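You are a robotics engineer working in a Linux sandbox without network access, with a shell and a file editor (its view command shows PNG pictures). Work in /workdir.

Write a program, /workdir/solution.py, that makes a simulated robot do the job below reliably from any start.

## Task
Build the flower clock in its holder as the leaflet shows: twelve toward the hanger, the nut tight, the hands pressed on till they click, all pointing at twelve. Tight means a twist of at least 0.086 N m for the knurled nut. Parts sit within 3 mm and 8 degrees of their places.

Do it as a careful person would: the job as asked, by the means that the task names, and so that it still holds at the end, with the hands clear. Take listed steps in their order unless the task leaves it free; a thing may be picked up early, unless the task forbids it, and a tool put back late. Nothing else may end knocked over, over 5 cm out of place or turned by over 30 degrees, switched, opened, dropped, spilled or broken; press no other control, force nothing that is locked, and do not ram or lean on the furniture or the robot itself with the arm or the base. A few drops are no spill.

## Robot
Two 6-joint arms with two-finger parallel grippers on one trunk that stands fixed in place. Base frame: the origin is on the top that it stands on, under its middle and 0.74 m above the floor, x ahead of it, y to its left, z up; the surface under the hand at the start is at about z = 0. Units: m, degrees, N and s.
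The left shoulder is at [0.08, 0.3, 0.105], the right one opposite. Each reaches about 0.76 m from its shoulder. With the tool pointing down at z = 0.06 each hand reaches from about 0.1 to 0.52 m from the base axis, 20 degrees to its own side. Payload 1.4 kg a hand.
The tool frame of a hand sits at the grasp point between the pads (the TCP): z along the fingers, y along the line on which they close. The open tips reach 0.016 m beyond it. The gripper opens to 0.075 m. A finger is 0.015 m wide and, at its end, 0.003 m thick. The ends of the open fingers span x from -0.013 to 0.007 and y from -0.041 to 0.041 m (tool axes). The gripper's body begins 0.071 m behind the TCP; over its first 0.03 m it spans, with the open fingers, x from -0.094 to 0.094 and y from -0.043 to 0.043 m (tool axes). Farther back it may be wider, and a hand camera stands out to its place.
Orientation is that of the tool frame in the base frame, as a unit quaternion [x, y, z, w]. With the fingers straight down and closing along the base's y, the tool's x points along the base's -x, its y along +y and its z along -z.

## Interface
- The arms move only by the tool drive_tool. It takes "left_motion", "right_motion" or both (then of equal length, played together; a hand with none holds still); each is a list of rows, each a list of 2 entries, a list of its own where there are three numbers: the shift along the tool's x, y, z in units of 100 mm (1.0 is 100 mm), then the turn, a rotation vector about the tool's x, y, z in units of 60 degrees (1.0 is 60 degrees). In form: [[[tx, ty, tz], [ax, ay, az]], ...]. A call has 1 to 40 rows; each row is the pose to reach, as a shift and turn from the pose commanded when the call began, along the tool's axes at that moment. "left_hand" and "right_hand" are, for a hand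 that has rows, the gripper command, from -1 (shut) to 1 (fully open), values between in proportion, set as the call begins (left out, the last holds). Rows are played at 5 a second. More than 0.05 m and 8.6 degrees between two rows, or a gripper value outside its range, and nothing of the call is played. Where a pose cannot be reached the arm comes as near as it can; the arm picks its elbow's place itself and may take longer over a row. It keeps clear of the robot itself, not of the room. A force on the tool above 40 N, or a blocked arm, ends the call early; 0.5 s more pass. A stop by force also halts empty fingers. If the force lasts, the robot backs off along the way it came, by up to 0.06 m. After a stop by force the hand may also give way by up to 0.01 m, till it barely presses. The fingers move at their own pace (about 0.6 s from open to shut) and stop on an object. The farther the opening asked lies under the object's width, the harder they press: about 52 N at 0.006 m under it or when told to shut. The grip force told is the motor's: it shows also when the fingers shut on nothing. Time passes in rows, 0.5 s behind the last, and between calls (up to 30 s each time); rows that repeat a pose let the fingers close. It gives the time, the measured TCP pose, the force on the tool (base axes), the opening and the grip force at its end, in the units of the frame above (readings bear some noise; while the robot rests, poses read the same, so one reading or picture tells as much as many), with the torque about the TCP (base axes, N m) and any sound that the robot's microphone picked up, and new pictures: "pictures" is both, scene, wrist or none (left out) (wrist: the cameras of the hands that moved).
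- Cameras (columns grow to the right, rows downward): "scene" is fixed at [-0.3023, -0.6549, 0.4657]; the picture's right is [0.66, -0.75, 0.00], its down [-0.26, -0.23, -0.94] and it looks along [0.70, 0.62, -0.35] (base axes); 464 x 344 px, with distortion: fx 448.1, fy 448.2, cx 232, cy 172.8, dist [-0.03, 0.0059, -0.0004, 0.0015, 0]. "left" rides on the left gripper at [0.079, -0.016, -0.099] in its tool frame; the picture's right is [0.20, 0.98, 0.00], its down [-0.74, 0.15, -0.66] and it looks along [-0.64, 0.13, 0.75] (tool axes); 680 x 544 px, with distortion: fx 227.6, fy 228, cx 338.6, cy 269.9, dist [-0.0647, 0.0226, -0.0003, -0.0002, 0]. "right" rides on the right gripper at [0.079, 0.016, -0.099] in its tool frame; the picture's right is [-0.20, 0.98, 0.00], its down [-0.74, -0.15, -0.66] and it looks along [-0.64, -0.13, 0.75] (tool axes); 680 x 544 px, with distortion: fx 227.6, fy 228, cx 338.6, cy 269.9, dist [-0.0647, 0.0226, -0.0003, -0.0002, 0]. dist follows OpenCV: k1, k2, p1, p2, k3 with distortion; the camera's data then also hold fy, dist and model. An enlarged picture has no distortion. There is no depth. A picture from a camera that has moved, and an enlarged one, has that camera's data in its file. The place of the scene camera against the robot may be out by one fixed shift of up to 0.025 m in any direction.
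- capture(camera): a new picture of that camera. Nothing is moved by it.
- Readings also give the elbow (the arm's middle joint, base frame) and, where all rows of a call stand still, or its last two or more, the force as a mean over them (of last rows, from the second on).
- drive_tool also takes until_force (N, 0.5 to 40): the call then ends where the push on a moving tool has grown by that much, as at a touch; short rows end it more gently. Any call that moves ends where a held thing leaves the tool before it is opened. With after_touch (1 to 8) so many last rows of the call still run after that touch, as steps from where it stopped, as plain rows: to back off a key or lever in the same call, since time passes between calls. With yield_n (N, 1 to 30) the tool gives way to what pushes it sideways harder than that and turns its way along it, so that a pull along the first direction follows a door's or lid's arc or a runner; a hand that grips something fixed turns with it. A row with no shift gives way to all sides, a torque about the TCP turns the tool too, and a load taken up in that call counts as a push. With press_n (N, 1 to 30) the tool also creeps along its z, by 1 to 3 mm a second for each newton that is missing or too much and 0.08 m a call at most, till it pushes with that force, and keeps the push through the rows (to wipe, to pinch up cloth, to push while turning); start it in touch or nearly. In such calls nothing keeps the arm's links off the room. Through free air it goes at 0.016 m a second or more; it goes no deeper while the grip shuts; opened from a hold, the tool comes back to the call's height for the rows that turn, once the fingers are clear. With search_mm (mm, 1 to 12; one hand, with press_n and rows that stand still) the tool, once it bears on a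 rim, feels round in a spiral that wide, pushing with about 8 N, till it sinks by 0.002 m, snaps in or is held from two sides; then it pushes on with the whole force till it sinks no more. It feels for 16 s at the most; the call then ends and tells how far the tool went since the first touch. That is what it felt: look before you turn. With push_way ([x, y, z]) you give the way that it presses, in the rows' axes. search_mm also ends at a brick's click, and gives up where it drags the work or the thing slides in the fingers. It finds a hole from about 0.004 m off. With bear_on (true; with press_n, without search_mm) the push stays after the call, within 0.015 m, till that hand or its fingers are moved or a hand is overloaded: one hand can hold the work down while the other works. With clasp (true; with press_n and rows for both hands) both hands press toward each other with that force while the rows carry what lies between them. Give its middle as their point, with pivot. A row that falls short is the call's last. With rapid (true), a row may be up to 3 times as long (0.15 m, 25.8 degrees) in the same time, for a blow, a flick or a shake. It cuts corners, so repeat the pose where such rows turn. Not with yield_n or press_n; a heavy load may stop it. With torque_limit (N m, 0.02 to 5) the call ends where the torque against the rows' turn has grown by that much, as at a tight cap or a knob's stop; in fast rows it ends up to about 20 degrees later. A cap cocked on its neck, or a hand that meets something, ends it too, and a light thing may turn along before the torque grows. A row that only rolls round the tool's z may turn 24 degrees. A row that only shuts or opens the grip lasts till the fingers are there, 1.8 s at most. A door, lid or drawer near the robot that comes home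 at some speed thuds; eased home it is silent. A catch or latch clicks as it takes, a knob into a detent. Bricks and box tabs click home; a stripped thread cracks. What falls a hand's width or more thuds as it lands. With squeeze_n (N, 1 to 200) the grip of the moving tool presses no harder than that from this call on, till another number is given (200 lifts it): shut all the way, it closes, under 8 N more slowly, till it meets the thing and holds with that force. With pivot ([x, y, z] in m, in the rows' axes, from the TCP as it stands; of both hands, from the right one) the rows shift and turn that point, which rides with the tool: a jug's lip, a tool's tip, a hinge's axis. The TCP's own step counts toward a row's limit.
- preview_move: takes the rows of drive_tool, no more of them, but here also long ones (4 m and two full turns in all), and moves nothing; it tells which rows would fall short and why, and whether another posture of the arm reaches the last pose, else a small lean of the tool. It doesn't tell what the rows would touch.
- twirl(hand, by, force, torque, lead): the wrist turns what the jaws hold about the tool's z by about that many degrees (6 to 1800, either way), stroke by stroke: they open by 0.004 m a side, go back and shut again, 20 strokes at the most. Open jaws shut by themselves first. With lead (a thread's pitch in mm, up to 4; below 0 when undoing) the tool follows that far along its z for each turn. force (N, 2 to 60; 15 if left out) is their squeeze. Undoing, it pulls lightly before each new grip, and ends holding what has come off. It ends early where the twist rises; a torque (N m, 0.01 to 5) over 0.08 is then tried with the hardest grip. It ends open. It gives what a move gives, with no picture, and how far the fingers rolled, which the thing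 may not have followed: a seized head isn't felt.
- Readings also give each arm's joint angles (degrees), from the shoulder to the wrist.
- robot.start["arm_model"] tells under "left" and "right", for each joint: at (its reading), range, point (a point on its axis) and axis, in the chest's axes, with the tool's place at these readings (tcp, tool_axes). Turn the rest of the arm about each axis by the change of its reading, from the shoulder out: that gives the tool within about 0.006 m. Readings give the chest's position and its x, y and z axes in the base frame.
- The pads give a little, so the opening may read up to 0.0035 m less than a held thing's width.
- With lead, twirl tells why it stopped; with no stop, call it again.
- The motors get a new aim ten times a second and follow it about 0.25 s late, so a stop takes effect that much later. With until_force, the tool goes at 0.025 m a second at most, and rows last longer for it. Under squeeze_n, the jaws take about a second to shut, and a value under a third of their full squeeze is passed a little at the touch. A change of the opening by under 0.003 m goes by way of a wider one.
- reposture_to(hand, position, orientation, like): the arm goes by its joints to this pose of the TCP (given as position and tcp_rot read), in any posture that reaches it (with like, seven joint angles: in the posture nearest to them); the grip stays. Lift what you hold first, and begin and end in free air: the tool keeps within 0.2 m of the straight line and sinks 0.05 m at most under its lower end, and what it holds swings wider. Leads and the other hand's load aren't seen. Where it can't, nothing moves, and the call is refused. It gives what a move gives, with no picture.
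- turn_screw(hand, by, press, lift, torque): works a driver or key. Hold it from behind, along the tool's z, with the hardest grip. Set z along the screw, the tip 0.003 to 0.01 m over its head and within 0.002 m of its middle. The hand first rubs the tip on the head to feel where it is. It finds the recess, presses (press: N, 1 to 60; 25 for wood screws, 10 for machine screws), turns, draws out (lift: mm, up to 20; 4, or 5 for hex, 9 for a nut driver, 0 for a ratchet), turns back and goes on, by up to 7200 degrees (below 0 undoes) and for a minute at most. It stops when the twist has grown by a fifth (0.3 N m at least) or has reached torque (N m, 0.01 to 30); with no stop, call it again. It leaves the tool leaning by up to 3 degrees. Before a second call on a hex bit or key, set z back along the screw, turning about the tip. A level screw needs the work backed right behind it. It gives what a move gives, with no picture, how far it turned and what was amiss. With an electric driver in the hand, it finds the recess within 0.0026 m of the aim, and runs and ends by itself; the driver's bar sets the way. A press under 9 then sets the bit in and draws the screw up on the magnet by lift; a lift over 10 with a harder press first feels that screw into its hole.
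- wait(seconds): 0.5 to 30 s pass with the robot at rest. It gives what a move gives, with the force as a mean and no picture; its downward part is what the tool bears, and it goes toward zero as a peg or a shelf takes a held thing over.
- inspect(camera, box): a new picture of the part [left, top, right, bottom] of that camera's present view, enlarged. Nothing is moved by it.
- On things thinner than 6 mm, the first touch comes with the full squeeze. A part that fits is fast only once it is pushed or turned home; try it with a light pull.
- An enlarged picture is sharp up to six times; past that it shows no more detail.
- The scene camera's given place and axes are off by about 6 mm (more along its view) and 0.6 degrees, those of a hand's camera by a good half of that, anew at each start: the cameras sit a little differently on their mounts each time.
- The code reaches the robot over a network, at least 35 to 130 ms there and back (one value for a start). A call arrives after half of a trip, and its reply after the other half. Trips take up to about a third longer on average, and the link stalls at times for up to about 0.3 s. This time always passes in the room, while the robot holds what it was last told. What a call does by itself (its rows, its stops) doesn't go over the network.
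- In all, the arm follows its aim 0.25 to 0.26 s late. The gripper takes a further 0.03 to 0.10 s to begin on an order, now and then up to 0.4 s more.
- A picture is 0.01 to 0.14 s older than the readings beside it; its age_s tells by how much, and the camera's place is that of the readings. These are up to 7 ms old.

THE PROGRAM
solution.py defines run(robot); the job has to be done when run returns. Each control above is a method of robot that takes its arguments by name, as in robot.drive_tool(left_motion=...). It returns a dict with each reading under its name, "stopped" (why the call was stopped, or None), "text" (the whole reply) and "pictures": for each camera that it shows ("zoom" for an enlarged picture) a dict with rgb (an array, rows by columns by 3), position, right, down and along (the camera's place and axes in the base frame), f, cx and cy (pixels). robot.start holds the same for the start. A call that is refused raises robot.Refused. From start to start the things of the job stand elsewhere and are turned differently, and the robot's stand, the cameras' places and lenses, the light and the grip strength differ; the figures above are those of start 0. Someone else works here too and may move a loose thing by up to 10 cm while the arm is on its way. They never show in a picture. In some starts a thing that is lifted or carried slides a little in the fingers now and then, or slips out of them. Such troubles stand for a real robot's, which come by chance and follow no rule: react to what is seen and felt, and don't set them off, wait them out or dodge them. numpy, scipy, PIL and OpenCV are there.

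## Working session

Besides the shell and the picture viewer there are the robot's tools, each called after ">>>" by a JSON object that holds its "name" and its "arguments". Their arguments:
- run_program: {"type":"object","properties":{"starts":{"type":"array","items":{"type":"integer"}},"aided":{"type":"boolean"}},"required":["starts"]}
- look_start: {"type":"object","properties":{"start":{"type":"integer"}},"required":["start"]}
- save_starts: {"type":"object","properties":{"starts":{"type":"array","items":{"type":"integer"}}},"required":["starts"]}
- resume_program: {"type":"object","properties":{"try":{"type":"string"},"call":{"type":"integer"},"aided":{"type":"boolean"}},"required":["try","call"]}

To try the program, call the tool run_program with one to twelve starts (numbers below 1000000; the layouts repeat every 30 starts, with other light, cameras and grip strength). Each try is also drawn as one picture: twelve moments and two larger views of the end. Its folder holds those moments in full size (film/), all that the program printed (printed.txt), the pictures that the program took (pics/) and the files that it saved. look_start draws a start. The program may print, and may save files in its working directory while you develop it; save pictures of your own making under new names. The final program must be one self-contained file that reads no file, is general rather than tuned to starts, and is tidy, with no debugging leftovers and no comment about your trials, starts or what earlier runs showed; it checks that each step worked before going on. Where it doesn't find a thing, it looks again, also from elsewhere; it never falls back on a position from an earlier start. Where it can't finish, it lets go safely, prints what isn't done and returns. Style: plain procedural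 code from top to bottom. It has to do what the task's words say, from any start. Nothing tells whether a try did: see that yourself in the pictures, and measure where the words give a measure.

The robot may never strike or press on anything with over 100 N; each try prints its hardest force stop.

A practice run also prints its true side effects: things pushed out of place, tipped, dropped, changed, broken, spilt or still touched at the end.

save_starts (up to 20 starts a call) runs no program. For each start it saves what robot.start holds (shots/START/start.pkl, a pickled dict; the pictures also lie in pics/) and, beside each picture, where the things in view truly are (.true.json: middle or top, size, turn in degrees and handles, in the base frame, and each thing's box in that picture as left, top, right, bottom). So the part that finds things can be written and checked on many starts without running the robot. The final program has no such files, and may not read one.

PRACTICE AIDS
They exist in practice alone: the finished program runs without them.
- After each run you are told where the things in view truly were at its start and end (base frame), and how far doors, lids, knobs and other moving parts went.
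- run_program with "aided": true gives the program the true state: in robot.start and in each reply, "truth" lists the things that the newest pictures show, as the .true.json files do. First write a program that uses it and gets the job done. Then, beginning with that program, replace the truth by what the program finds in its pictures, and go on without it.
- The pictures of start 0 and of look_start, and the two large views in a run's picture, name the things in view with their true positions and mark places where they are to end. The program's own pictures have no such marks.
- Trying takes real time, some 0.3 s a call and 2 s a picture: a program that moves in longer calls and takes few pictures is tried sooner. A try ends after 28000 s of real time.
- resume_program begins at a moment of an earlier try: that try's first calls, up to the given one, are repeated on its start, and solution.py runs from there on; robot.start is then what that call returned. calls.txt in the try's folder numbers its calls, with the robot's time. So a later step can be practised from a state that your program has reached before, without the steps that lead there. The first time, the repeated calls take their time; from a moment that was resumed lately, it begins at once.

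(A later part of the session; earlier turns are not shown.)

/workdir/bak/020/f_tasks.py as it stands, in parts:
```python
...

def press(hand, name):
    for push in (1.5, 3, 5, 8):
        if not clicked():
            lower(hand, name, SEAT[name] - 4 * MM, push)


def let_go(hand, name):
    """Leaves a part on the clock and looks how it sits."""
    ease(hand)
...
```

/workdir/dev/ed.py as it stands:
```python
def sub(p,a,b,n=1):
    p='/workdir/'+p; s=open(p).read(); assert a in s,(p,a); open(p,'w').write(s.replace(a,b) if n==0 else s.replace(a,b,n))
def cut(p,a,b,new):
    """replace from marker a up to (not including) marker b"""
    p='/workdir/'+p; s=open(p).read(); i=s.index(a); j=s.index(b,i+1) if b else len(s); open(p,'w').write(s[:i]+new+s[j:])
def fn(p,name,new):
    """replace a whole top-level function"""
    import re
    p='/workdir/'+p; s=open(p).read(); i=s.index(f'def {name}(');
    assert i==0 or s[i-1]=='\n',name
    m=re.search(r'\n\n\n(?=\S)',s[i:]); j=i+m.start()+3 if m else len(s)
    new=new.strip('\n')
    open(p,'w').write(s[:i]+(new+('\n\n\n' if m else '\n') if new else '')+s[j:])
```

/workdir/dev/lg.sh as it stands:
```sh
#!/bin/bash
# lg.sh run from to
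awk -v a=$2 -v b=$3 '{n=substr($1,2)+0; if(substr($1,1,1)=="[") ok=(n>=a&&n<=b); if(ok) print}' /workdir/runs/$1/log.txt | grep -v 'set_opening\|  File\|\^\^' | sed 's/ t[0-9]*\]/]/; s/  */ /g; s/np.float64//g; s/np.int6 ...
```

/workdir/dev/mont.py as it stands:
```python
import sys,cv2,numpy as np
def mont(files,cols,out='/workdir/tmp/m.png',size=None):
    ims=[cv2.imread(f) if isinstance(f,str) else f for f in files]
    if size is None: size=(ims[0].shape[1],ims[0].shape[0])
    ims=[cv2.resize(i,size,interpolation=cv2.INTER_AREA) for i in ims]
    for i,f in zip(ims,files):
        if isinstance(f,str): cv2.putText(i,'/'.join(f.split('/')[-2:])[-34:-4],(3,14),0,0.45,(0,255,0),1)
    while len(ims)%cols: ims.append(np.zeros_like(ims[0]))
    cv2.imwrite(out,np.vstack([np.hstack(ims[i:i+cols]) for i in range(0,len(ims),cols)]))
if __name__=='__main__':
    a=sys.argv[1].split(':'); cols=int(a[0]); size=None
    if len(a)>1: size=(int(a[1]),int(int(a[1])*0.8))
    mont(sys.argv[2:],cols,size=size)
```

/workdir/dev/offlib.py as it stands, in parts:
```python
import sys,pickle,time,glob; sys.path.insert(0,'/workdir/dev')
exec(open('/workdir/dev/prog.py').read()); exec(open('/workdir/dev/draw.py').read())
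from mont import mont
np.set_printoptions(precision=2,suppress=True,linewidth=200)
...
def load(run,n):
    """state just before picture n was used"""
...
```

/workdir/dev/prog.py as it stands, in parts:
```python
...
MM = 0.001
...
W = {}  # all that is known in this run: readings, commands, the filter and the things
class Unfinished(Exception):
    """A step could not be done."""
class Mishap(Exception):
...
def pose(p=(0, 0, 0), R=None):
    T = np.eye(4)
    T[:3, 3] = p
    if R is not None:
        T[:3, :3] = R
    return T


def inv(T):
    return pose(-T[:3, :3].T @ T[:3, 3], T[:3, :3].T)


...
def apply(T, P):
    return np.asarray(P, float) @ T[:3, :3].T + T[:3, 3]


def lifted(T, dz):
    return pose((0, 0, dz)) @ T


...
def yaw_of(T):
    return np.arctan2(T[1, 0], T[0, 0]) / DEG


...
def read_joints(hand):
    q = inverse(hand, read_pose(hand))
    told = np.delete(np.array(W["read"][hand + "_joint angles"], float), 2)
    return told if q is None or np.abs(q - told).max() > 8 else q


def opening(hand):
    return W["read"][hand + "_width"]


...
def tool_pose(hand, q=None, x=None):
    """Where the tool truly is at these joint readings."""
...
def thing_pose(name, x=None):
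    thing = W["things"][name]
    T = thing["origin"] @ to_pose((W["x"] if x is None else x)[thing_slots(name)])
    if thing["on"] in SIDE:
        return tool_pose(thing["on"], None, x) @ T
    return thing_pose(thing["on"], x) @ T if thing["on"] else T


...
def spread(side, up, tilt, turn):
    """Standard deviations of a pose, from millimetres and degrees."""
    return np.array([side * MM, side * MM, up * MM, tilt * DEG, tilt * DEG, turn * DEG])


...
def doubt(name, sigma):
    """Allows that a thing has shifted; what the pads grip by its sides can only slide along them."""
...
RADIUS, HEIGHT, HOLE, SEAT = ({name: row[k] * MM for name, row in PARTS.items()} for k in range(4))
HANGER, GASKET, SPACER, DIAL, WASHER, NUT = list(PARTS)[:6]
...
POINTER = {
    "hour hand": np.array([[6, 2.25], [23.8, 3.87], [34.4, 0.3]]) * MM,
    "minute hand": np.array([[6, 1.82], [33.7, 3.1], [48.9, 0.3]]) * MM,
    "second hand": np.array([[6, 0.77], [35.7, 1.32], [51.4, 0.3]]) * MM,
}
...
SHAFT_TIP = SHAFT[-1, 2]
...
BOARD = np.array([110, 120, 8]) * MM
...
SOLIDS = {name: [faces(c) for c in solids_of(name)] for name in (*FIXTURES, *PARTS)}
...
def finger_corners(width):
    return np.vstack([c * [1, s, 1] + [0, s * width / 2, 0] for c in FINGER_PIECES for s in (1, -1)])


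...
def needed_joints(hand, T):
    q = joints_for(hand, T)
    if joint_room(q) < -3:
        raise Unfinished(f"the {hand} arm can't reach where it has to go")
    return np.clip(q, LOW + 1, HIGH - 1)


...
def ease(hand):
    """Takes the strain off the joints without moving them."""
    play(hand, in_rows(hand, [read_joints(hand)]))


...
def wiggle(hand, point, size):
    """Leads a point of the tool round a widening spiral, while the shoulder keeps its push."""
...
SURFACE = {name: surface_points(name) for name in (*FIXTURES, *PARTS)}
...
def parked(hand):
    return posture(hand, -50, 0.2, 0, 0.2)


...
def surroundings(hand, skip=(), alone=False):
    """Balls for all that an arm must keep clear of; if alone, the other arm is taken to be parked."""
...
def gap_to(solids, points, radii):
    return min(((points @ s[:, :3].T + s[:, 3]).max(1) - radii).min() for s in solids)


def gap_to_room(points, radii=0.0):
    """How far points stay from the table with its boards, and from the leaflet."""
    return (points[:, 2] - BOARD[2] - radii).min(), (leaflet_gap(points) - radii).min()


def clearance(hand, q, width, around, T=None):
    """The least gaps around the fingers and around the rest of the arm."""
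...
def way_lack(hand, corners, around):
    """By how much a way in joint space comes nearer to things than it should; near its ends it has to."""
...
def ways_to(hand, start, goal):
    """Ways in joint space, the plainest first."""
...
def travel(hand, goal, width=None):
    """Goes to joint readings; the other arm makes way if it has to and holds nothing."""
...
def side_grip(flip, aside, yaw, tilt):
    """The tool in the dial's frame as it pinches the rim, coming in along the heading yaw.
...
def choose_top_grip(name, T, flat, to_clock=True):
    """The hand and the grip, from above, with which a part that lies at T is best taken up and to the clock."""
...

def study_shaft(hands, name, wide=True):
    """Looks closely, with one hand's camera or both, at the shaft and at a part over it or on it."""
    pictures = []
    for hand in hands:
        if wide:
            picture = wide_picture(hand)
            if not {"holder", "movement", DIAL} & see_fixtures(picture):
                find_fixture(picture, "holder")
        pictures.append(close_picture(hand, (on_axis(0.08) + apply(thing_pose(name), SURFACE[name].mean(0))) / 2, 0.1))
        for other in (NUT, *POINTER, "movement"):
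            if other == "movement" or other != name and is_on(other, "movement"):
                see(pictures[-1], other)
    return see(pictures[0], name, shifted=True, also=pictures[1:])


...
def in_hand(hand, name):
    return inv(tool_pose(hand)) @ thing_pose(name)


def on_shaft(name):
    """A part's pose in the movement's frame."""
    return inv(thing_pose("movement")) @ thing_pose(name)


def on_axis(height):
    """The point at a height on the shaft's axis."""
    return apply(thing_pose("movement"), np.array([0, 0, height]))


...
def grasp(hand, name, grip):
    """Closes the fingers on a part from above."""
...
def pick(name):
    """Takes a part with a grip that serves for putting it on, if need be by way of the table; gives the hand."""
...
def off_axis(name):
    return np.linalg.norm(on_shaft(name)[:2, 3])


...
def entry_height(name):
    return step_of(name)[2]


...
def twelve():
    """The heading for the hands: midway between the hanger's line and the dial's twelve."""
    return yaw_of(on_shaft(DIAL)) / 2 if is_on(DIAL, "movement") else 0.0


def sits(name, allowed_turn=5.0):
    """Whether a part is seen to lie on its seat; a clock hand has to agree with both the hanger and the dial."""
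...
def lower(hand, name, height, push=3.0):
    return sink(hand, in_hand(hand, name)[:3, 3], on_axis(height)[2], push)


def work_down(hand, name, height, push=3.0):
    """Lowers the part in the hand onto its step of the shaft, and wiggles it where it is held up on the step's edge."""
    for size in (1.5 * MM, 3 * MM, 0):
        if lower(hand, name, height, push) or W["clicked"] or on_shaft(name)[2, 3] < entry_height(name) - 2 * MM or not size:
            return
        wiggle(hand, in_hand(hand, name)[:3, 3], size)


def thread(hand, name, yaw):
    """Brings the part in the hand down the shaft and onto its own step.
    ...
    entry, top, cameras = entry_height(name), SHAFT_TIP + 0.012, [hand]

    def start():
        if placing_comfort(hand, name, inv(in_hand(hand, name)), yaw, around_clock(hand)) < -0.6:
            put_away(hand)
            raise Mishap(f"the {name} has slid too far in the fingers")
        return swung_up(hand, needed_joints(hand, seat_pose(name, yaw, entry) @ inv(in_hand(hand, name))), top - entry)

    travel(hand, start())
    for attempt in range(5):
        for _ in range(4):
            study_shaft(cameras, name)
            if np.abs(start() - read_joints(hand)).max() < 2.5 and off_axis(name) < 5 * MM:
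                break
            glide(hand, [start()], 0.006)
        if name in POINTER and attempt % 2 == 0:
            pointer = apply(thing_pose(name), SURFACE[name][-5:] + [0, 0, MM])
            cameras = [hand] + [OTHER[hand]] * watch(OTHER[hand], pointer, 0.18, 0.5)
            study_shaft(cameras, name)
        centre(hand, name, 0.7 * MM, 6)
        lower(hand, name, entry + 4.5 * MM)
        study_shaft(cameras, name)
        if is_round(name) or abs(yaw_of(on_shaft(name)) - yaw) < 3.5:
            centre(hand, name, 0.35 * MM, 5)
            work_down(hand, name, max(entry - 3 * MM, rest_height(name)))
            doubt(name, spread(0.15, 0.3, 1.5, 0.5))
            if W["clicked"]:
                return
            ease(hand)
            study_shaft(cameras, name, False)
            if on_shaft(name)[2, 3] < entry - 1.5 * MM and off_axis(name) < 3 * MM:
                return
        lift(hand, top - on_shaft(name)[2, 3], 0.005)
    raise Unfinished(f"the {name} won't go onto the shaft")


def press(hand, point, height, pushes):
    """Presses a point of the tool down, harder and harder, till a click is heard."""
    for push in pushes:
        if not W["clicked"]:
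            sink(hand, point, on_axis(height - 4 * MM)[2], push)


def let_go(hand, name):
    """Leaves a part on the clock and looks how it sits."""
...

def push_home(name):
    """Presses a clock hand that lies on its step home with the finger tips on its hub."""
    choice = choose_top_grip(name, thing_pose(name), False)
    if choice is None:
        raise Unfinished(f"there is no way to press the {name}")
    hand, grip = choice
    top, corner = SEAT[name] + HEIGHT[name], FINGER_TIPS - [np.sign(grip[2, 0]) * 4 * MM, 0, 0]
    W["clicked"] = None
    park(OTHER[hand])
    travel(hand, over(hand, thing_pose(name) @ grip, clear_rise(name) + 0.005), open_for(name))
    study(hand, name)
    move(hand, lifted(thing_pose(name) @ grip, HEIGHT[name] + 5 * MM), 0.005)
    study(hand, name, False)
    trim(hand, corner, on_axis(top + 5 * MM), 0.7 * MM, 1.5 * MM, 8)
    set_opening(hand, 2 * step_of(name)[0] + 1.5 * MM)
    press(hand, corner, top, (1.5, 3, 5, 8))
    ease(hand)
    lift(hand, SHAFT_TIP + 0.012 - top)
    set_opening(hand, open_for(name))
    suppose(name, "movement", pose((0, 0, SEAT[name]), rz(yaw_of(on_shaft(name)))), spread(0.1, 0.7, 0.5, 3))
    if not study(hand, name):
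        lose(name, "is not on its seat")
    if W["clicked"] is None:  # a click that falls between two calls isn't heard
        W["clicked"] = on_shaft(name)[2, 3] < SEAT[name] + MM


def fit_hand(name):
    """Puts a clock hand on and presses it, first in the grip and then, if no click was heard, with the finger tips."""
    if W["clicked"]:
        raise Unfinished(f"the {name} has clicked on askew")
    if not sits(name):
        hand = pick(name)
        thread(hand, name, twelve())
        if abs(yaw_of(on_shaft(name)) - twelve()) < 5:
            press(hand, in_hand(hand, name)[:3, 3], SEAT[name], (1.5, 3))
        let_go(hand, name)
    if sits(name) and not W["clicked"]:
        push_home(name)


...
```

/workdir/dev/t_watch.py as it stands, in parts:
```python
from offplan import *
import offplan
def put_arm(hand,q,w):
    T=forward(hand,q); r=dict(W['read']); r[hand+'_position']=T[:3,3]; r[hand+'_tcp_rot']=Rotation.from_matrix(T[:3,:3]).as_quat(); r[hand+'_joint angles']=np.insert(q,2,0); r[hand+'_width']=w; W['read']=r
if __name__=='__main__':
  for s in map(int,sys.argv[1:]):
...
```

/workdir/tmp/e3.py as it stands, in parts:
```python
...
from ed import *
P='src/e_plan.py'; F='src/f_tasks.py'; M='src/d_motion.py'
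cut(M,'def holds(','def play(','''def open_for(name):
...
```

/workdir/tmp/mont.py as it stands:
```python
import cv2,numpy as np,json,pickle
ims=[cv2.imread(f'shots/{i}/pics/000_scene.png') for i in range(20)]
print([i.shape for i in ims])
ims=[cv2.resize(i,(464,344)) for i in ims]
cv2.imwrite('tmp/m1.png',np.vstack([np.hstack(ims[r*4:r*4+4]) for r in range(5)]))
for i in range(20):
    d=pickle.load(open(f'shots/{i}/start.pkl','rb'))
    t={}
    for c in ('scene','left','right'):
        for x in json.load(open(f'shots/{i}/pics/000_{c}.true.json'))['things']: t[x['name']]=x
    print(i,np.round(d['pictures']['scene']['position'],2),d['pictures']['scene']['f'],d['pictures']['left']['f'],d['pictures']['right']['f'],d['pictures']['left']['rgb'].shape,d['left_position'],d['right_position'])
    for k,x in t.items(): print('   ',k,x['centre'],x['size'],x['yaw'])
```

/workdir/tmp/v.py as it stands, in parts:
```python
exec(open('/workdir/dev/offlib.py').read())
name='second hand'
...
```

```bash
cd /workdir; dev/lg.sh 021_start95 565 665 165 | sed 's/study_shaft//; s/minute hand -> //; s/miss\[.*\] rot\[.*\] minu/minu/' | grep -v 'x1.0' | tail -52
```

```text
[597]  True minu xyz[ -1.54 2.1 103.94] yaw0.0 tilt2.5 inhand[ 1.77 0.6 17.84] spin-25 w10.4
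[601] watch R -> True minu xyz[ -1.25 1.2 103.83] yaw0.3 tilt2.5 inhand[ 1.77 0.6 17.84] spin-25 w10.4
[604] pic 603 l x4.5 nut+88 hour+95 M+57
[605] joint minute hand True 92/70 86/70 89/72 17
[605] pic 605 r x5.6 nut+72 hour+87 M+71
[605]  True minu xyz[ -1.45 1.37 103.98] yaw0.3 tilt2.3 inhand[ 1.85 0.61 17.71] spin-25 w10.4
[607] trim L -> True miss[-0.03 0.4 0.85] minu xyz[ 0.13 0.33 104.83] yaw0.2 tilt2.7 inhand[ 1.85 0.61 17.71] spin-25 w10.4
[612] sink L -> True dz0.2 lag[-0.03 1.3 -0.07 0.08 -0.01 -0.09] minu xyz[ 0.07 0.28 94.68] yaw0.3 tilt0.9 inhand[ 1.85 0.61 17.71] spin-25 w10.4
[615] pic 614 l x4.4 nut+78 hour+88
[616] joint minute hand True 83/46 83/51 83/54 17
[616] pic 616 r x5.6 nut+88 hour+79
[616]  True minu xyz[ 0.18 0.36 94.65] yaw0.3 tilt0.8 inhand[ 1.85 0.61 17.69] spin-25 w10.4
[619] trim L -> True miss[-0.07 0.3 -1.12] minu xyz[ 0.11 0.22 93.53] yaw0.1 tilt0.5 inhand[ 1.85 0.61 17.69] spin-25 w10.4
[622] sink L -> True dz-0.5 lag[ 0.01 0.81 0.1 -0.05 -0.2 -0.13] minu xyz[ 0.37 0.86 86.45] yaw0.3 tilt0.8 inhand[ 1.85 0.61 17.69] spin-25 w10.4
[625] pic 624 l x4.3 nut+82 hour+100
[625] joint minute hand True 89/71 89/71 89/68 17
[625] pic 625 r x5.6 nut+82 hour+84
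[625]  True minu xyz[ 0.44 0.41 86.3 ] yaw0.3 tilt0.8 inhand[ 1.79 0.64 17.71] spin-25 w10.4
[627] sink L -> False dz4.8 lag[-0.05 1.39 0.13 -0.1 -0.03 -0.05] minu xyz[ 0.51 0.13 85.77] yaw0.3 tilt1.0 inhand[ 1.79 0.64 17.71] spin-25 w10.4
[629] sink L -> False dz4.7 lag[-0.09 1.73 0.07 -0.07 -0.11 -0.09] minu xyz[ 0.5 -0.04 85.65] yaw0.3 tilt1.1 inhand[ 1.79 0.64 17.71] spin-25 w10.4
[632] move L -> miss[-0.61 0.14 -2.63] rot[-0.16 0.19 0.02] 
[632] lift L -> 
[634] pic 634 l x4.0 minu+63/65/88
[634] study L True 
[634] let_go L xyz[ 0.09 -0.03 86.8 ] yaw-0.8 tilt4.5 
[634] TRUTH minute hand: c[375. 190. 87.] z[0.082, 0.092] yaw-90.0 tilt6 
[634] PUSH_HOME minute hand xyz[ 0.09 -0.03 86.8 ] yaw-0.8 tilt4.5
[634] TRUTH minute hand: c[375. 190. 87.] z[0.082, 0.092] yaw-90.0 tilt6 
[634] choose_top_grip L lean10 yaw0 
[637] travel R -> 
[640] travel L -> 
[642] pic 642 l x4.3 minu+95
[642] study L True 
[643] move L -> miss[-0.2 -0.32 0.28] rot[-0.06 -0.04 -0.43] 
[644] pic 644 l x4.0 minu+93
[644] study L True 
[646] trim L -> True miss[ 0.07 -0.4 -1.02] 
[649] sink L -> False dz7.0 lag[-0.13 1.38 0.13 0.02 0.39 -0.03] 
[651] CALL drive_tool ['heard: snap']
[652] sink L -> False dz6.2 lag[-0.08 1.73 0.02 -0.07 0.07 -0.09] 
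[654] move L -> miss[-1.19 0.89 -1.63] rot[-0.12 0.33 0. ] 
[654] lift L -> 
[657] pic 657 l x4.1 minu+38/40/38/93
[657] study L True 
[657] PUSHED snap True xyz[-0.01 0.06 85.53] yaw23.7 tilt0.3
[657] TRUTH minute hand: c[373. 199. 88.] z[0.085, 0.09] yaw-66.0 tilt0 
[657] UNFINISHED the minute hand has clicked on askew
[657] STEP minute hand xyz[-0.01 0.06 85.53] yaw23.7 tilt0.3 ' snap'
[657] TRUTH minute hand: c[373. 199. 88.] z[0.085, 0.09] yaw-66.0 tilt0 
[660] travel L -> 
[660] END
[660] TRUTH hour hand: c[368. 190. 82.] z[0.08, 0.085] yaw-90.0 tilt0 | minute hand: c[373. 199. 88.] z[0.085, 0.09] yaw-66.0 tilt0 | second hand: c[ 368. -156. 23.]
```

```bash
cd /workdir; dev/lg.sh 021_start92 685 735 165 | grep -v ' pic ' | tail -22; echo; dev/lg.sh 021_start99 181 225 175 | tail -22
```

```text
[702] sink R -> False dz0.9 lag[ 0.02 1.93 -0.21 0.03 -0.02 0.04] seco xyz[-0.96 -1.05 91.93] yaw0.4 tilt2.0 inhand[ 0.57 -0.2 19.97] spin-0 w11.2
[705] joint second hand True 87/56 97/57 97/60 17
[705] study_shaft second hand -> True seco xyz[-1.04 -1.29 92.38] yaw0.5 tilt2.0 inhand[ 0.58 -0.2 20.02] spin0 w11.2
[707] sink R -> False dz6.1 lag[-0.07 1.47 0.05 -0. -0.17 -0.06] seco xyz[-0.91 -1.13 92.09] yaw0.4 tilt2.2 inhand[ 0.58 -0.2 20.02] spin0 w11.2
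[709] sink R -> False dz5.9 lag[0.01 1.96 0.04 0.02 0. 0.01] seco xyz[-0.7 -1.03 91.89] yaw0.4 tilt2.2 inhand[ 0.58 -0.2 20.02] spin0 w11.2
[712] move R -> miss[-1.38 -1.64 2.16] rot[ 0.1 -0.11 -0.13] 
[712] lift R -> 
[714] study R second hand -> True 
[714] let_go R second hand -> xyz[-0.3 0.27 85.78] yaw14.4 tilt2.1 
[714] TRUTH second hand: c[375. 40. 92.] z[0.082, 0.102] yaw-92.0 tilt38 
[714] choose_top_grip second hand -> L lean10 yaw0 
[717] travel R -> 
[720] travel L -> 
[722] study L second hand -> True 
[723] move L -> miss[-0.28 0.46 -0.59] rot[-0.02 -0.04 0.34] 
[725] study L second hand -> True 
[725] UNFINISHED the L arm can't reach where it has to go
[725] STEP second hand xyz[ 0.14 -0.68 89.94] yaw4.8 tilt14.3 ''
[725] TRUTH second hand: c[375. 40. 92.] z[0.082, 0.102] yaw-92.0 tilt38 
[731] travel L -> 
[731] END
[731] TRUTH hour hand: c[368. 41. 82.] z[0.08, 0.085] yaw-90.0 tilt0 | minute hand: c[375. 41. 88.] z[0.085, 0.09] yaw-90.0 tilt0 | second hand: c[375. 40. 92.] z[0.

[181] === CHECKPOINT spac call 181 real 383s
[181] choose_side_grip -> (1.056, 'right', (-1, 0, 84, 3), (-1, 0, 84, 3)) 
[187] travel L -> 
[192] travel R -> 
[194] pic 193 r x1.0 dB+63 dial+73
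[194] move R -> miss[ 0.66 -0.08 6.39] rot[ 0.17 0.17 -0.27] 
[196] pic 195 r x1.0 dB-53 dial+69
[196] trim R -> True miss[ 1.2 -1.11 1.24] 
[200] move R -> miss[ 0.54 -0.43 -12.87] rot[-0.71 -0. 0.34] dial xyz[-67.78 274.49 77.06] yaw8.9 tilt4.8 inhand[-1.12 0.6 57.27] spin-0 w0.3
[200] lift R -> dial xyz[-67.78 274.49 77.06] yaw8.9 tilt4.8 inhand[-1.12 0.6 57.27] spin-0 w0.3
[201] UNFINISHED the R arm has no clear way
[201] STEP dial xyz[-66.98 274.2 75.88] yaw8.9 tilt4.9 ''
[201] TRUTH dial: c[287. 464. 74.] z[0.067, 0.081] yaw-80.0 tilt5 
[204] travel R -> dial xyz[-68.7 275.46 89.51] yaw9.4 tilt0.6 inhand[-1.12 0.6 57.27] spin-0 w0.3
[206] pic 205 r x1.0 dB+55
[206] move R -> miss[-0.33 0.91 0.98] rot[-0.28 -0.18 0.31] dial xyz[-68.32 275.96 68.85] yaw9.4 tilt0.4 inhand[-1.12 0.6 57.27] spin-0 w0.3
[216] sink R (10 calls) -> False dz4.8 lag[0.02 2.49 0.19 2.87 0.09 0.16] dial xyz[-68.58 275.22 64.94] yaw9.5 tilt1.3 inhand[-1.12 0.6 57.27] spin-0 w0.3
[219] move R -> miss[-0.35 -0.13 -6.9 ] rot[-0.36 -0.08 0.11] 
[219] set_down R dial (18 calls) -> 
[223] travel R -> 
[223] END
[223] TRUTH hour hand: c[342. -98. 23.] z[0.02, 0.025] yaw-88.0 tilt0 | minute hand: c[ 351. -157. 23.] z[0.02, 0.025] yaw-88.0 tilt0 | second hand: c[ 355. -217. 23.] z[0.02,
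```

```bash
cd /workdir; grep -H 'PUSH_HOME\|PUSHED' runs/021_start*/log.txt | cut -c10-130; dev/lg.sh 021_start92 655 705 165 | sed 's/study_shaft//; s/second hand -> //; s/miss\[.*\] rot\[.*\] seco/seco/' | grep -v 'x1.0\|pic.*nut' | tail -30; ls runs/021_start92/j*.jpg | tail -4; rm -f tmp/m.png; python3 dev/mont.py 1:1360 $(ls runs/021_start92/j*.jpg | tail -2)
```

```text
start95/log.txt:[634 t938] PUSH_HOME minute hand xyz[ 0.09 -0.03 86.8 ] yaw-0.8 tilt4.5
start95/log.txt:[657 t966] PUSHED  snap True xyz[-0.01  0.06 85.53] yaw23.7 tilt0.3
[655] pic 655 r x3.6 seco+88
[655] study R True 
[662] trim R -> True miss[-0.26 0.56 -0.45] 
[665] pic 665 r x3.6 seco+91
[665] study R True 
[666] move R -> seco xyz[ -91.19 -392.98 39.67] yaw-21.0 tilt0.3 inhand[ 1.32 -0.06 19.03] spin-0 w11.2
[666] lift R -> seco xyz[ -91.19 -392.98 39.67] yaw-21.0 tilt0.3 inhand[ 1.32 -0.06 19.03] spin-0 w11.2
[669] travel R -> seco xyz[ -1.5 2.57 106.76] yaw0.3 tilt1.5 inhand[ 1.32 -0.06 19.03] spin-0 w11.2
[671]  True seco xyz[ -1.21 2.87 108.23] yaw0.5 tilt2.0 inhand[ 1.28 -0.07 18.97] spin0 w11.2
[675] watch L -> True seco xyz[ -0.76 2.24 109.27] yaw0.3 tilt2.2 inhand[ 1.28 -0.07 18.97] spin0 w11.2
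[679] joint second hand True 93/46 93/54 93/65 17
[679]  True seco xyz[ 0.25 2.44 108.2 ] yaw0.4 tilt2.2 inhand[ 0.6 -0.18 19.94] spin-0 w11.2
[683] trim R -> True miss[ 0.04 -0.59 -0.07] seco xyz[ -0. -0.66 108.12] yaw0.4 tilt1.9 inhand[ 0.6 -0.18 19.94] spin-0 w11.2
[686] sink R -> True dz-0.4 lag[-0.1 1.15 0.15 -0.16 -0.14 -0.03] seco xyz[-0.22 -0.66 98.05] yaw0.4 tilt1.7 inhand[ 0.6 -0.18 19.94] spin-0 w11.2
[690] joint second hand True 90/72 90/71 87/66 17
[690]  True seco xyz[-0.39 -0.44 97.76] yaw0.4 tilt1.7 inhand[ 0.57 -0.2 19.97] spin-0 w11.2
[695] trim R -> False miss[-0.73 -0.3 -0.7 ] seco xyz[-0.69 -0.24 97.05] yaw0.4 tilt1.7 inhand[ 0.57 -0.2 19.97] spin-0 w11.2
[702] sink R -> False dz0.9 lag[ 0.02 1.93 -0.21 0.03 -0.02 0.04] seco xyz[-0.96 -1.05 91.93] yaw0.4 tilt2.0 inhand[ 0.57 -0.2 19.97] spin-0 w11.2
[705] joint second hand True 87/56 97/57 97/60 17
[705]  True seco xyz[-1.04 -1.29 92.38] yaw0.5 tilt2.0 inhand[ 0.58 -0.2 20.02] spin0 w11.2
runs/021_start92/j0629.jpg
runs/021_start92/j0679.jpg
runs/021_start92/j0690.jpg
runs/021_start92/j0705.jpg
```

View /workdir/tmp/m.png

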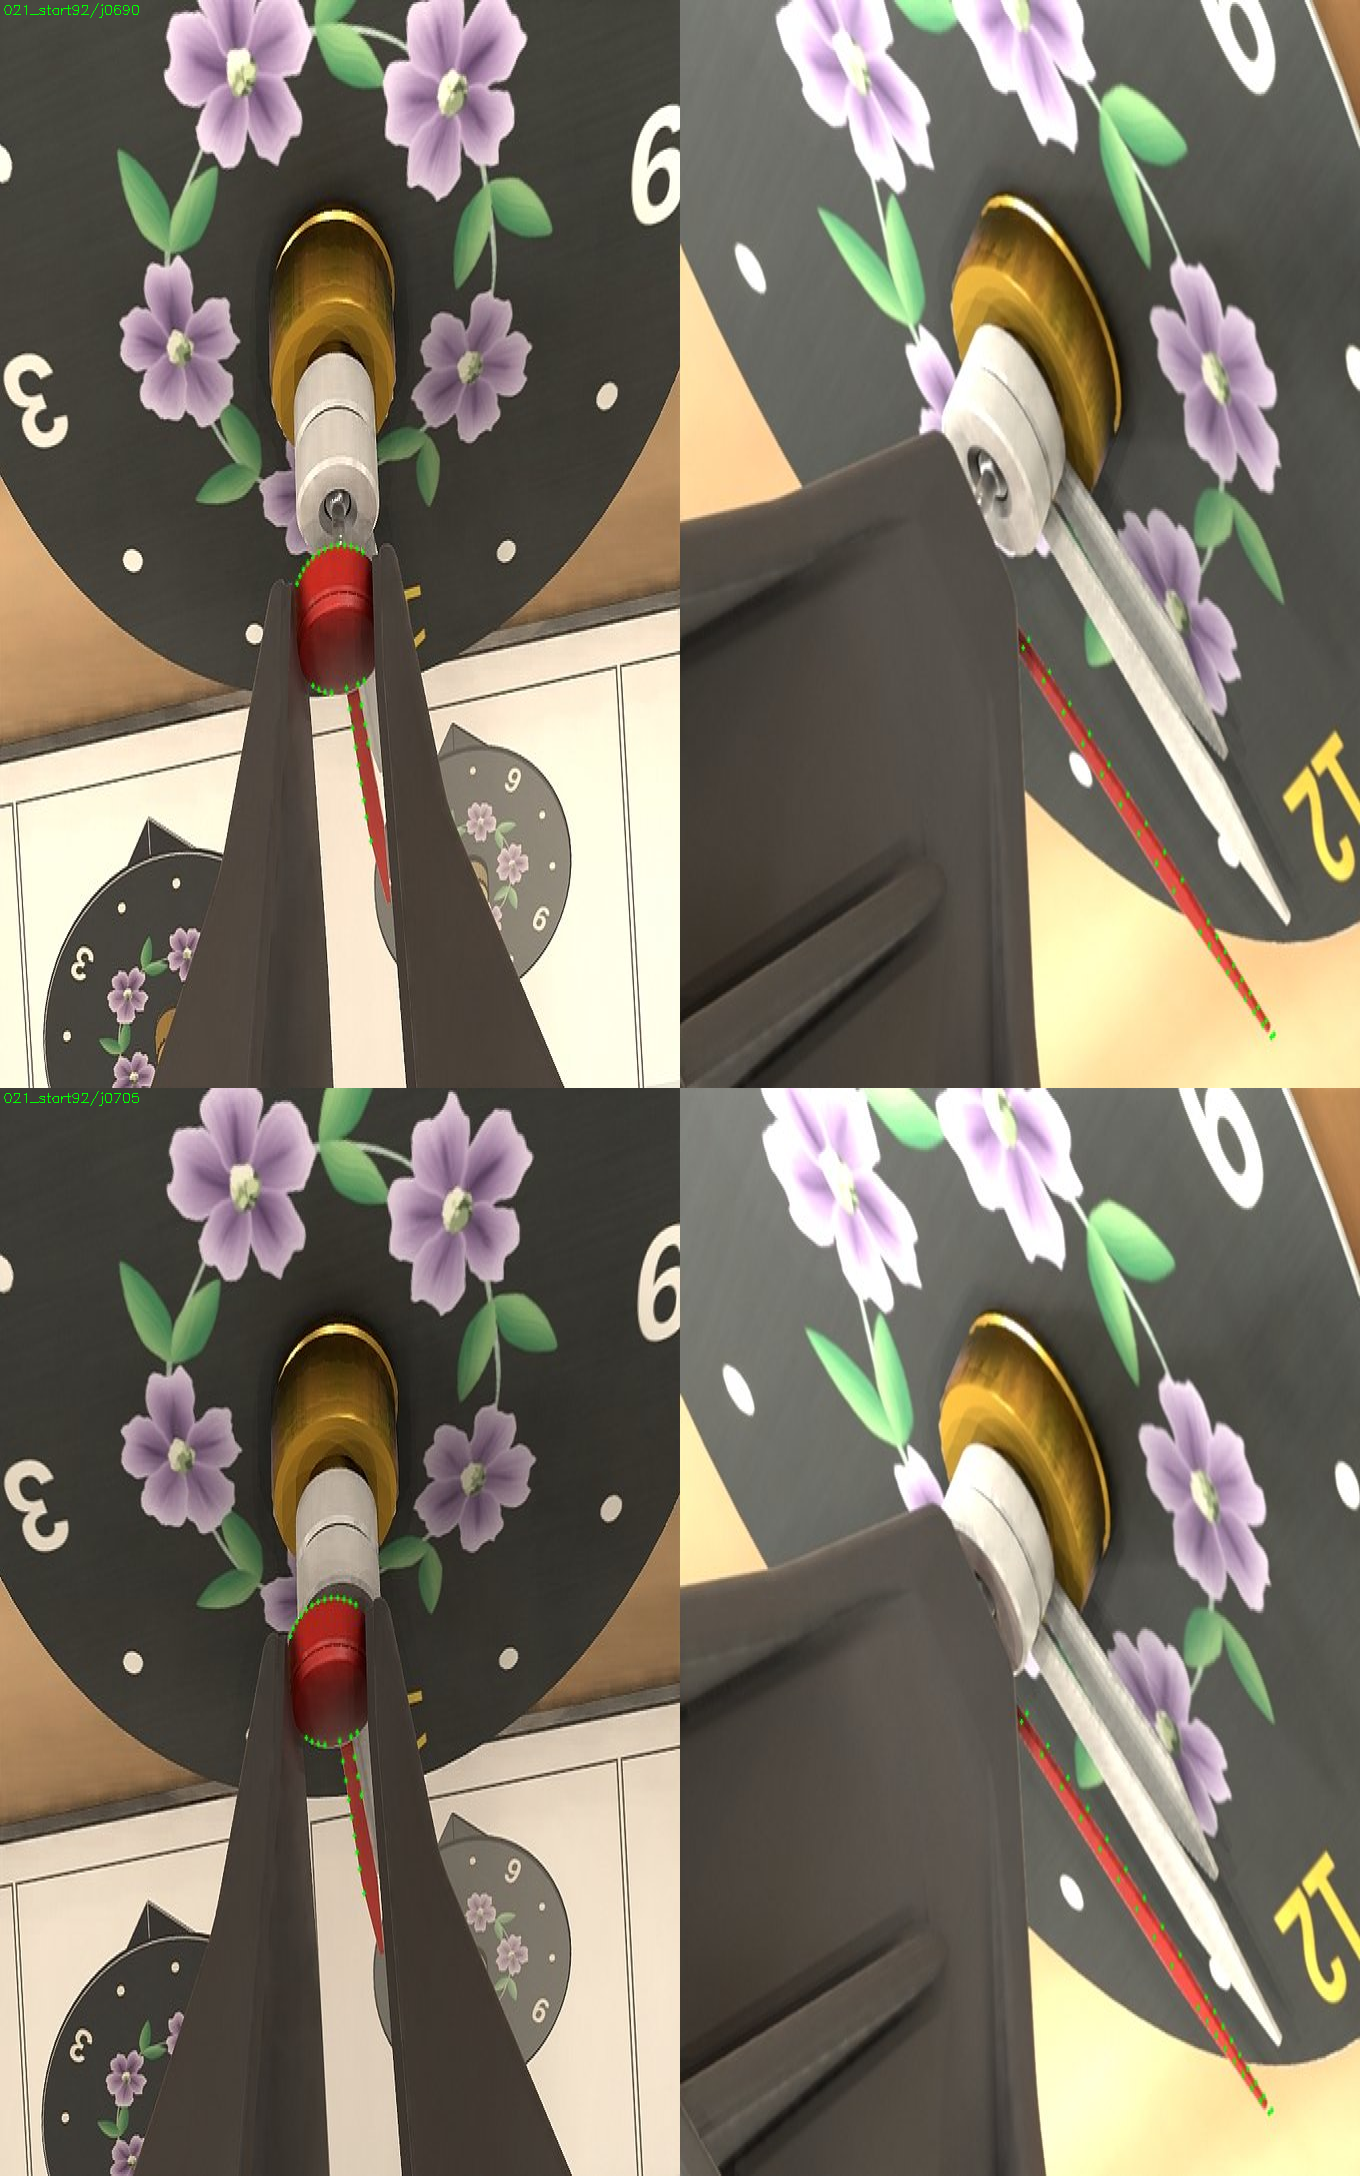

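```bash
cd /workdir; sed -n '/^def prepared/,/^def wide_picture/p; /^def visible_outline/,/^def sighting/p' src/c_vision.py; sed -n '/^def edge_responses/,/^def /p;/^def match/,/^def /p' src/c_vision.py; sed -n '/^def part_outline/,/^def /p' src/b_shapes.py; grep -n 'ANY' src/*.py; sed -n '21,26p' src/b_shapes.py
```

```text
def prepared(hand, picture):
    picture = dict(picture, hand=hand, zoom=picture["f"] / W["lens"][hand]["f"])
    picture["image"] = cv2.GaussianBlur(picture["rgb"].astype(np.float32), (0, 0), 0.7)
    return picture


def wide_picture(hand):
def visible_outline(picture, name, T):
    """The part of a thing's outline that shows in a picture when the thing is at T in the camera's frame."""
    edges = outline(name, inv(T)[:3, 3])
    if is_on(name, picture["hand"]):
        edges[edges[:, 6] == WHITER, 6] = ANY
    P = apply(T, edges[:, :3])
    edges = edges[in_frame(picture, project(picture, P), 6) & (P[:, 2] > 0.03) & (np.hypot(P[:, 0], P[:, 1]) < 1.7 * P[:, 2])]
    return edges[~hidden(picture["hand"], apply(thing_pose(name), edges[:, :3]), name)]


def shown(hand, name):
    """The share of a thing's outline that nothing should hide from a hand's camera."""
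    T = thing_pose(name)
    return 1 - hidden(hand, apply(T, outline(name, apply(inv(T), camera_pose(hand)[:3, 3]))[:, :3]), name).mean()


def sighting(picture, name):
def match(picture, T, C, edges_at, noise):
    """Fits an outline's pose near T, whose covariance is C.

    Gives the change of pose, the information gained, and which points of the outline were found.
    """
    scale = picture["zoom"] ** 0.6
    edges = edges_at(T)
    if len(edges) < 10:
        return np.zeros(6), np.zeros((6, 6)), np.zeros(1, bool)
    change = best_shift(picture, T, edges, C)
    prior = np.linalg.inv(C + 1e-14 * np.eye(6))
    J = outline_pixels(picture, T, edges)[2]
    wide = np.percentile(np.sqrt(((J @ C) * J).sum(1)), 80)
    for k, reach in enumerate(np.geomspace(np.clip(wide, 2.5 * scale, 16), 1.3 * scale, 7 if wide > 4 * scale else 4)):
        if k in (0, 2):
            edges = edges_at(T @ to_pose(change))
            if len(edges) < 10:
                return np.zeros(6), np.zeros((6, 6)), np.zeros(1, bool)
        pixels, normals, J = outline_pixels(picture, T @ to_pose(change), edges)
        offset, strength = nearest_edges(picture, pixels, normals, edges[:, 6], np.full(len(edges), reach))
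        trust = np.clip((strength - 3) / 10, 0, 1) / (noise * scale) ** 2
        step = np.zeros(6)
        for _ in range(5):
            miss = offset - J @ step
            weight = trust / (1 + (miss / (0.45 * reach)) ** 2) ** 2
            information = J.T @ (J * weight[:, None])
            step = np.linalg.solve(information + prior, J.T @ (weight * offset) - prior @ change)
        change = to_vector(to_pose(change) @ to_pose(step))
    ahead = 1.5 * np.c_[normals[:, 1], -normals[:, 0]]
    at = (pixels + offset[:, None] * normals)[None]
    lengthwise = contrast(sample(picture["image"], at - ahead), sample(picture["image"], at + ahead), ANY)[0]
    return change, information, (np.abs(offset - J @ step) < 0.7 * scale) & (strength > np.maximum(5, 1.1 * lengthwise))


def visible_outline(picture, name, T):
src/b_shapes.py:40:ANY, BLUER, WARMER, WHITER = 0, 1, -1, 2
src/b_shapes.py:149:def marked(points, inside=ANY):
src/c_vision.py:137:    return np.select([inside == ANY, inside == WHITER],
src/c_vision.py:176:    score -= contrast(sample(image, at - across), sample(image, at + across), ANY) * (edges[:, 6] == ANY)
src/c_vision.py:211:    lengthwise = contrast(sample(picture["image"], at - ahead), sample(picture["image"], at + ahead), ANY)[0]
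src/c_vision.py:219:        edges[edges[:, 6] == WHITER, 6] = ANY
POINTER = {
    "hour hand": np.array([[6, 2.25], [23.8, 3.87], [34.4, 0.3]]) * MM,
    "minute hand": np.array([[6, 1.82], [33.7, 3.1], [48.9, 0.3]]) * MM,
    "second hand": np.array([[6, 0.77], [35.7, 1.32], [51.4, 0.3]]) * MM,
}
POINTER_TOP = 0.8 * MM
```

```bash
cd /workdir; sed -n '130,180p' src/c_vision.py; sed -n '36,42p;145,202p' src/b_shapes.py
```

```text
    slide = np.stack([((project(picture, apply(T, points + 1e-5 * e)) - pixels) * normals).sum(1) / 1e-5 for e in np.eye(3)], 1)
    return pixels, normals, np.hstack([slide, np.cross(points, slide)])


def contrast(inner, outer, inside):
    """How much two colours look like the two sides of an edge."""
    scale = 130 / (np.maximum(inner, outer).mean(-1) + 40)
    return np.select([inside == ANY, inside == WHITER],
                     [np.linalg.norm(inner - outer, axis=-1) * scale, 1.7 * (inner.min(-1) - outer.min(-1)) * scale],
                     inside * (blueness(inner) - blueness(outer)))


def nearest_edges(picture, pixels, normals, inside, reach):
    """For each point, how far along its normal the best edge within reach lies, and its strength."""
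    steps = np.arange(-np.ceil(reach.max()) - 1.5, np.ceil(reach.max()) + 1.6, 0.5)
    line_up = pixels[:, None] + steps[:, None] * normals[:, None]
    across = np.c_[normals[:, 1], -normals[:, 0]][:, None]
    colours = sum(sample(picture["image"], line_up + k * across) for k in (-1.2, 0, 1.2)) / 3
    strength = contrast(colours[:, :-4], colours[:, 4:], inside[:, None])
    sharp = np.linalg.norm(colours[:, :-4] - colours[:, 4:], axis=-1)
    steps, rows = steps[2:-2], np.arange(len(pixels))
    peaks = (strength >= np.roll(strength, 1, 1)) & (strength >= np.roll(strength, -1, 1))
    peaks[:, [0, -1]] = False
    ratio = steps / reach[:, None]
    worth = np.where(peaks & (np.abs(ratio) <= 1), np.sqrt(strength.clip(0)) * np.exp(-0.7 * ratio ** 2), 0)
    best = worth.argmax(1)
    found = np.where(worth[rows, best] > 0, strength[rows, best], 0)
    best = np.where(np.abs(np.arange(len(steps)) - best[:, None]) <= 2, sharp, 0).argmax(1).clip(1, len(steps) - 2)
    a, b, c = (sharp[rows, best + k] for k in (-1, 0, 1))
    return steps[best] + 0.25 * np.clip((a - c) / np.minimum(a - 2 * b + c, -1e-6), -2, 2), found


def best_shift(picture, T, edges, C):
    """Slides an outline over the picture as far as its uncertainty allows; gives the likeliest change of pose."""
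    pixels, normals, _ = outline_pixels(picture, T, edges)
    middle = edges[:, :3].mean(0)
    G = np.stack([(project(picture, apply(T @ to_pose(1e-5 * e), middle)) - project(picture, apply(T, middle))) / 1e-5
                  for e in np.eye(6)], 1)
    S = G @ C @ G.T + 0.3 * np.eye(2)
    reach = np.minimum(3.5 * np.sqrt(np.diag(S)), 150)
    step = max(1.0, reach.max() / 22)
    grid = np.stack(np.meshgrid(*[np.arange(-np.ceil(r / step), np.ceil(r / step) + 1) * step for r in reach]), -1).reshape(-1, 2)
    image = picture["image"] if step < 1.5 else cv2.GaussianBlur(picture["image"], (0, 0), step / 2)
    at, gap = pixels + grid[:, None], max(1.5, step) * normals
    across = np.c_[gap[:, 1], -gap[:, 0]]
    score = contrast(sample(image, at - gap), sample(image, at + gap), edges[:, 6])
    score -= contrast(sample(image, at - across), sample(image, at + across), ANY) * (edges[:, 6] == ANY)
    score = np.tanh(score / 20).mean(1) - 0.006 * ((grid @ np.linalg.inv(S)) * grid).sum(1)
    return C @ G.T @ np.linalg.solve(S, grid[score.argmax()])


FINGER = np.array([[5.26, 0, 16], [5.91, 2.74, 16.91], [6.06, 7.64, -11.33], [6.59, 21.65, -46],
                   [-5.07, 0, 16], [-17.76, 0, 2.13], [-40.59, 1.62, -23.46]]) * MM
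TIP = 16 * MM
FULL_OPENING = 0.075
ANY, BLUER, WARMER, WHITER = 0, 1, -1, 2


    feet = [radius * np.array([np.cos(a), np.sin(a)]) for a in (toward + half, toward - half)]
    return np.vstack([line((*foot, low), (*foot, high), n, 0.1) for foot in feet])


def marked(points, inside=ANY):
    """Adds how the inside of an outline, which runs anticlockwise, differs from the outside."""
    return np.c_[points, np.full(len(points), inside)]


def outline(name, eye):
    """The edges of a thing that show from the eye, all in the thing's own frame."""
    near = np.arctan2(eye[1], eye[0])
    if name in ("dial board", "hands board"):
        return marked(slab_outline(BOARD, 0, eye, 40), BLUER)
    if name == "holder":
        block = slab_outline(BLOCK, PLATE[2], eye, 20, upright=True)
        behind = eye + (block[:, :3] - eye) * ((eye[2] - PLATE[2]) / (eye[2] - block[:, 2]))[:, None]
        on_plate = np.abs(behind[:, :2]).max(1) < PLATE[0] - 3 * MM
        return np.vstack([marked(slab_outline(PLATE, 0, eye, 24), BLUER), marked(block[on_plate], WARMER)])
    if name == "movement":
        edges = [flanks(r, low + 0.5 * MM, top - MM, eye, n) for (r, low, top), n in zip(SHAFT, (14, 4, 4, 3))]
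        edges += [arc(r, low, near - 1.1, near + 1.1, 7) for r, low, _ in SHAFT[1:3]]
        return marked(np.vstack(edges))
    radius, height = RADIUS[name], HEIGHT[name]
    if name == HANGER:
        edges = []
        for k, (x, y, r) in enumerate(HANGER_CORNERS):
            out, (u, v, s) = rz(90 * k + 90)[:, 0], HANGER_CORNERS[(k + 1) % 4]
            edges += [arc(r, 0, k * np.pi / 2, (k + 1) * np.pi / 2, 6, (x, y)),
                      line([x, y, 0] + r * out, [u, v, 0] + s * out, (14, 6, 14, 3)[k])]
        edges = np.vstack(edges)
        edges[:, 2] = height * (np.cross(edges[:, 3:], eye - edges[:, :3])[:, 2] > 0)
        holes = [arc(HOLE[name], height, 0, 2 * np.pi, 16), arc(HOLE[name], height, 0.7, 2 * np.pi - 0.7, 12, (0.038, 0))]
        return marked(np.vstack([edges, *holes]))
    n, bevel = 60 if name == DIAL else 20, 0.35 * MM * (name in POINTER)
    edges = [arc(radius, bevel, near - 1.5, near + 1.5, n), arc(radius, height - bevel, near + 1.5, near + 2 * np.pi - 1.5, n)]
    if height > 4 * MM:
        edges.append(flanks(radius, 0.5 * MM, height - 0.5 * MM, eye, 4))
    if HOLE[name]:
        edges.append(arc(HOLE[name], height, 0, 2 * np.pi, 16))
    if name == DIAL:
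        edges += [arc(1.8 * MM, height, 0, 2 * np.pi, 6, dot) for dot in DIAL_DOTS]
    if name not in POINTER:
        return marked(np.vstack(edges))
    shape = np.c_[POINTER[name], [POINTER_TOP / 2] * 3]
    edges[1] = edges[1][(edges[1][:, 0] < 0) | (np.abs(edges[1][:, 1]) > shape[0, 1] + MM)]
    sides = [line(a, b, 9, 0.1) for side in (shape * [1, -1, 1], shape[::-1]) for a, b in zip(side, side[1:])]
    return np.vstack([marked(np.vstack(edges)), marked(np.vstack(sides), WARMER if name == "second hand" else WHITER)])


def finger_outline(hand, width):
    edges = []
    for s in (1, -1):
        P = np.c_[FINGER[:, 0], s * (width / 2 + FINGER[:, 1]), FINGER[:, 2]]
        edges += [line(P[a], P[b], n, margin) for a, b, n, margin in
                  [(0, 1, 3, 0.3), (1, 2, 14, 0.1), (2, 3, 14, 0.1), (0, 4, 6, 0.2), (4, 5, 10, 0.1), (5, 6, 8, 0.1)]]
    return marked(np.vstack(edges))
```

```bash
cd /workdir; cat > tmp/e.py <<'E'
import sys,re; sys.path.insert(0,'/workdir/dev')
from ed import *
F='src/f_tasks.py'
fn(F,'work_down','''def work_down(hand, name, height, push=3.0):
    """Lowers the part in the hand onto its step of the shaft, and wiggles it where it is held up on the step's edge."""
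    for size in (1.5 * MM, 3 * MM, 0):
        if lower(hand, name, height, push) or W["clicked"] or not size:
            return
        if name not in POINTER and on_shaft(name)[2, 3] < entry_height(name) - 2 * MM:
            return
        wiggle(hand, in_hand(hand, name)[:3, 3], size)
''')
sub(F,'''            doubt(name, spread(0.15, 0.3, 1.5, 0.5))
            if W["clicked"]:
                return
            ease(hand)
            study_shaft(cameras, name, False)
            if on_shaft(name)[2, 3] < entry - 1.5 * MM and off_axis(name) < 3 * MM:
                return
''','''            if lies_below(entry - 1.5 * MM, 3 * MM):
                if name not in POINTER or press(hand, name) and lies_below(SEAT[name] + 0.7 * MM, 1.2 * MM):
                    return
''')
sub(F,'''    travel(hand, start())
    for attempt''','''    def lies_below(height, off):
        if not W["clicked"]:
            ease(hand)
            doubt(name, spread(0.15, 0.5, 1.5, 0.5))
            study_shaft(cameras, name, False)
        return W["clicked"] or on_shaft(name)[2, 3] < height and off_axis(name) < off

    travel(hand, start())
    for attempt''')
fn(F,'press','''def press(hand, name):
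    """Presses the clock hand in the grip down, harder and harder, till it clicks; False if it points wrong for that."""
    straight = abs(yaw_of(on_shaft(name)) - twelve()) < 5
    for push in (1.5, 3, 5, 8):
        if straight and not W["clicked"]:
            lower(hand, name, SEAT[name] - 5 * MM, push)
    return straight or W["clicked"]
''')
fn(F,'push_home','''def press_again(name):
    """Grips a clock hand that lies loose on its step high on the hub, and presses it."""
    choice = choose_top_grip(name, thing_pose(name), False)
    if choice is None:
        raise Unfinished(f"there is no way to grip the {name}")
    hand, grip = choice
    W["clicked"] = None
    grasp(hand, name, lifted(grip, 0.8 * MM))
    pressed = press(hand, name)
    let_go(hand, name)
    if pressed and W["clicked"] is None:  # a click that falls between two calls isn't heard
        W["clicked"] = on_shaft(name)[2, 3] < SEAT[name] + 0.8 * MM
''')
fn(F,'fit_hand','''def fit_hand(name):
    if W["clicked"]:
        raise Unfinished(f"the {name} has clicked on askew")
    if sits(name):
        press_again(name)
    else:
        hand = pick(name)
        thread(hand, name, twelve())
        let_go(hand, name)
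''')
s=open('dev/s2.py').read().replace('push_home','press_again').replace('PUSH_HOME','PRESS_AGAIN')
open('dev/s2.py','w').write(s)
E
python3 tmp/e.py; python3 dev/build.py final; cat > dev/t_way.py <<'E'
from t_watch import *
import offlib
run='021_start99'
exec(open('/workdir/dev/prog.py').read()); exec(open('/workdir/dev/offlib.py').read().split("from mont import mont")[1])
load(run,205); PL={int(l.split()[0]):l.split() for l in open(f'/workdir/runs/{run}/plays.txt')}
q=np.array(PL[200][9:15],float); exec(open('/workdir/dev/t_watch.py').read().split("if __name__")[0].split("import offplan")[1]); put_arm('right',q,0.0003); hand='right'
R=thing_pose("movement")[:3,:3]@side_grip(-1,0,84,3)[:3,:3]
goal=needed_joints(hand,pose(on_axis(SHAFT_TIP+0.018)-R@in_hand(hand,DIAL)[:3,3],R)); print(q,goal,read_joints('left'),parked('left'))
around=surroundings(hand)
def detail(q):
    T=tool_pose(hand,q); inside=in_hand(hand,DIAL); w=opening(hand)
    return np.array([*clearance(hand,q,w,around,T),apply(T,finger_corners(w))[:,2].min()-BOARD[2],gap_to(SOLIDS[DIAL],apply(inv(T@inside),around[:,:3]),around[:,3]),*gap_to_room(apply(T@inside,SURFACE[DIAL]))])*1000
for k,way in enumerate(ways_to(hand,q,goal)):
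    print(k,f'{way_lack(hand,way,around)*1000:.1f}',len(way))
    if k in(0,3):
        for a,b in zip(way,way[1:]):
            for t in np.linspace(0,1,5): x=a+(b-a)*t; print('   ',x.round(),(tool_pose(hand,x)[:3,3]*1000).round(),detail(x).round())
E
cd dev; python3 t_way.py
```

```text
built 2269 linesTraceback (most recent call last):
  File "/workdir/dev/t_way.py", line 5, in <module>
    load(run,205); PL={int(l.split()[0]):l.split() for l in open(f'/workdir/runs/{run}/plays.txt')}
    ~~~~^^^^^^^^^
  File "<string>", line 8, in load
NameError: name 'glob' is not defined. Did you forget to import 'glob'?
```

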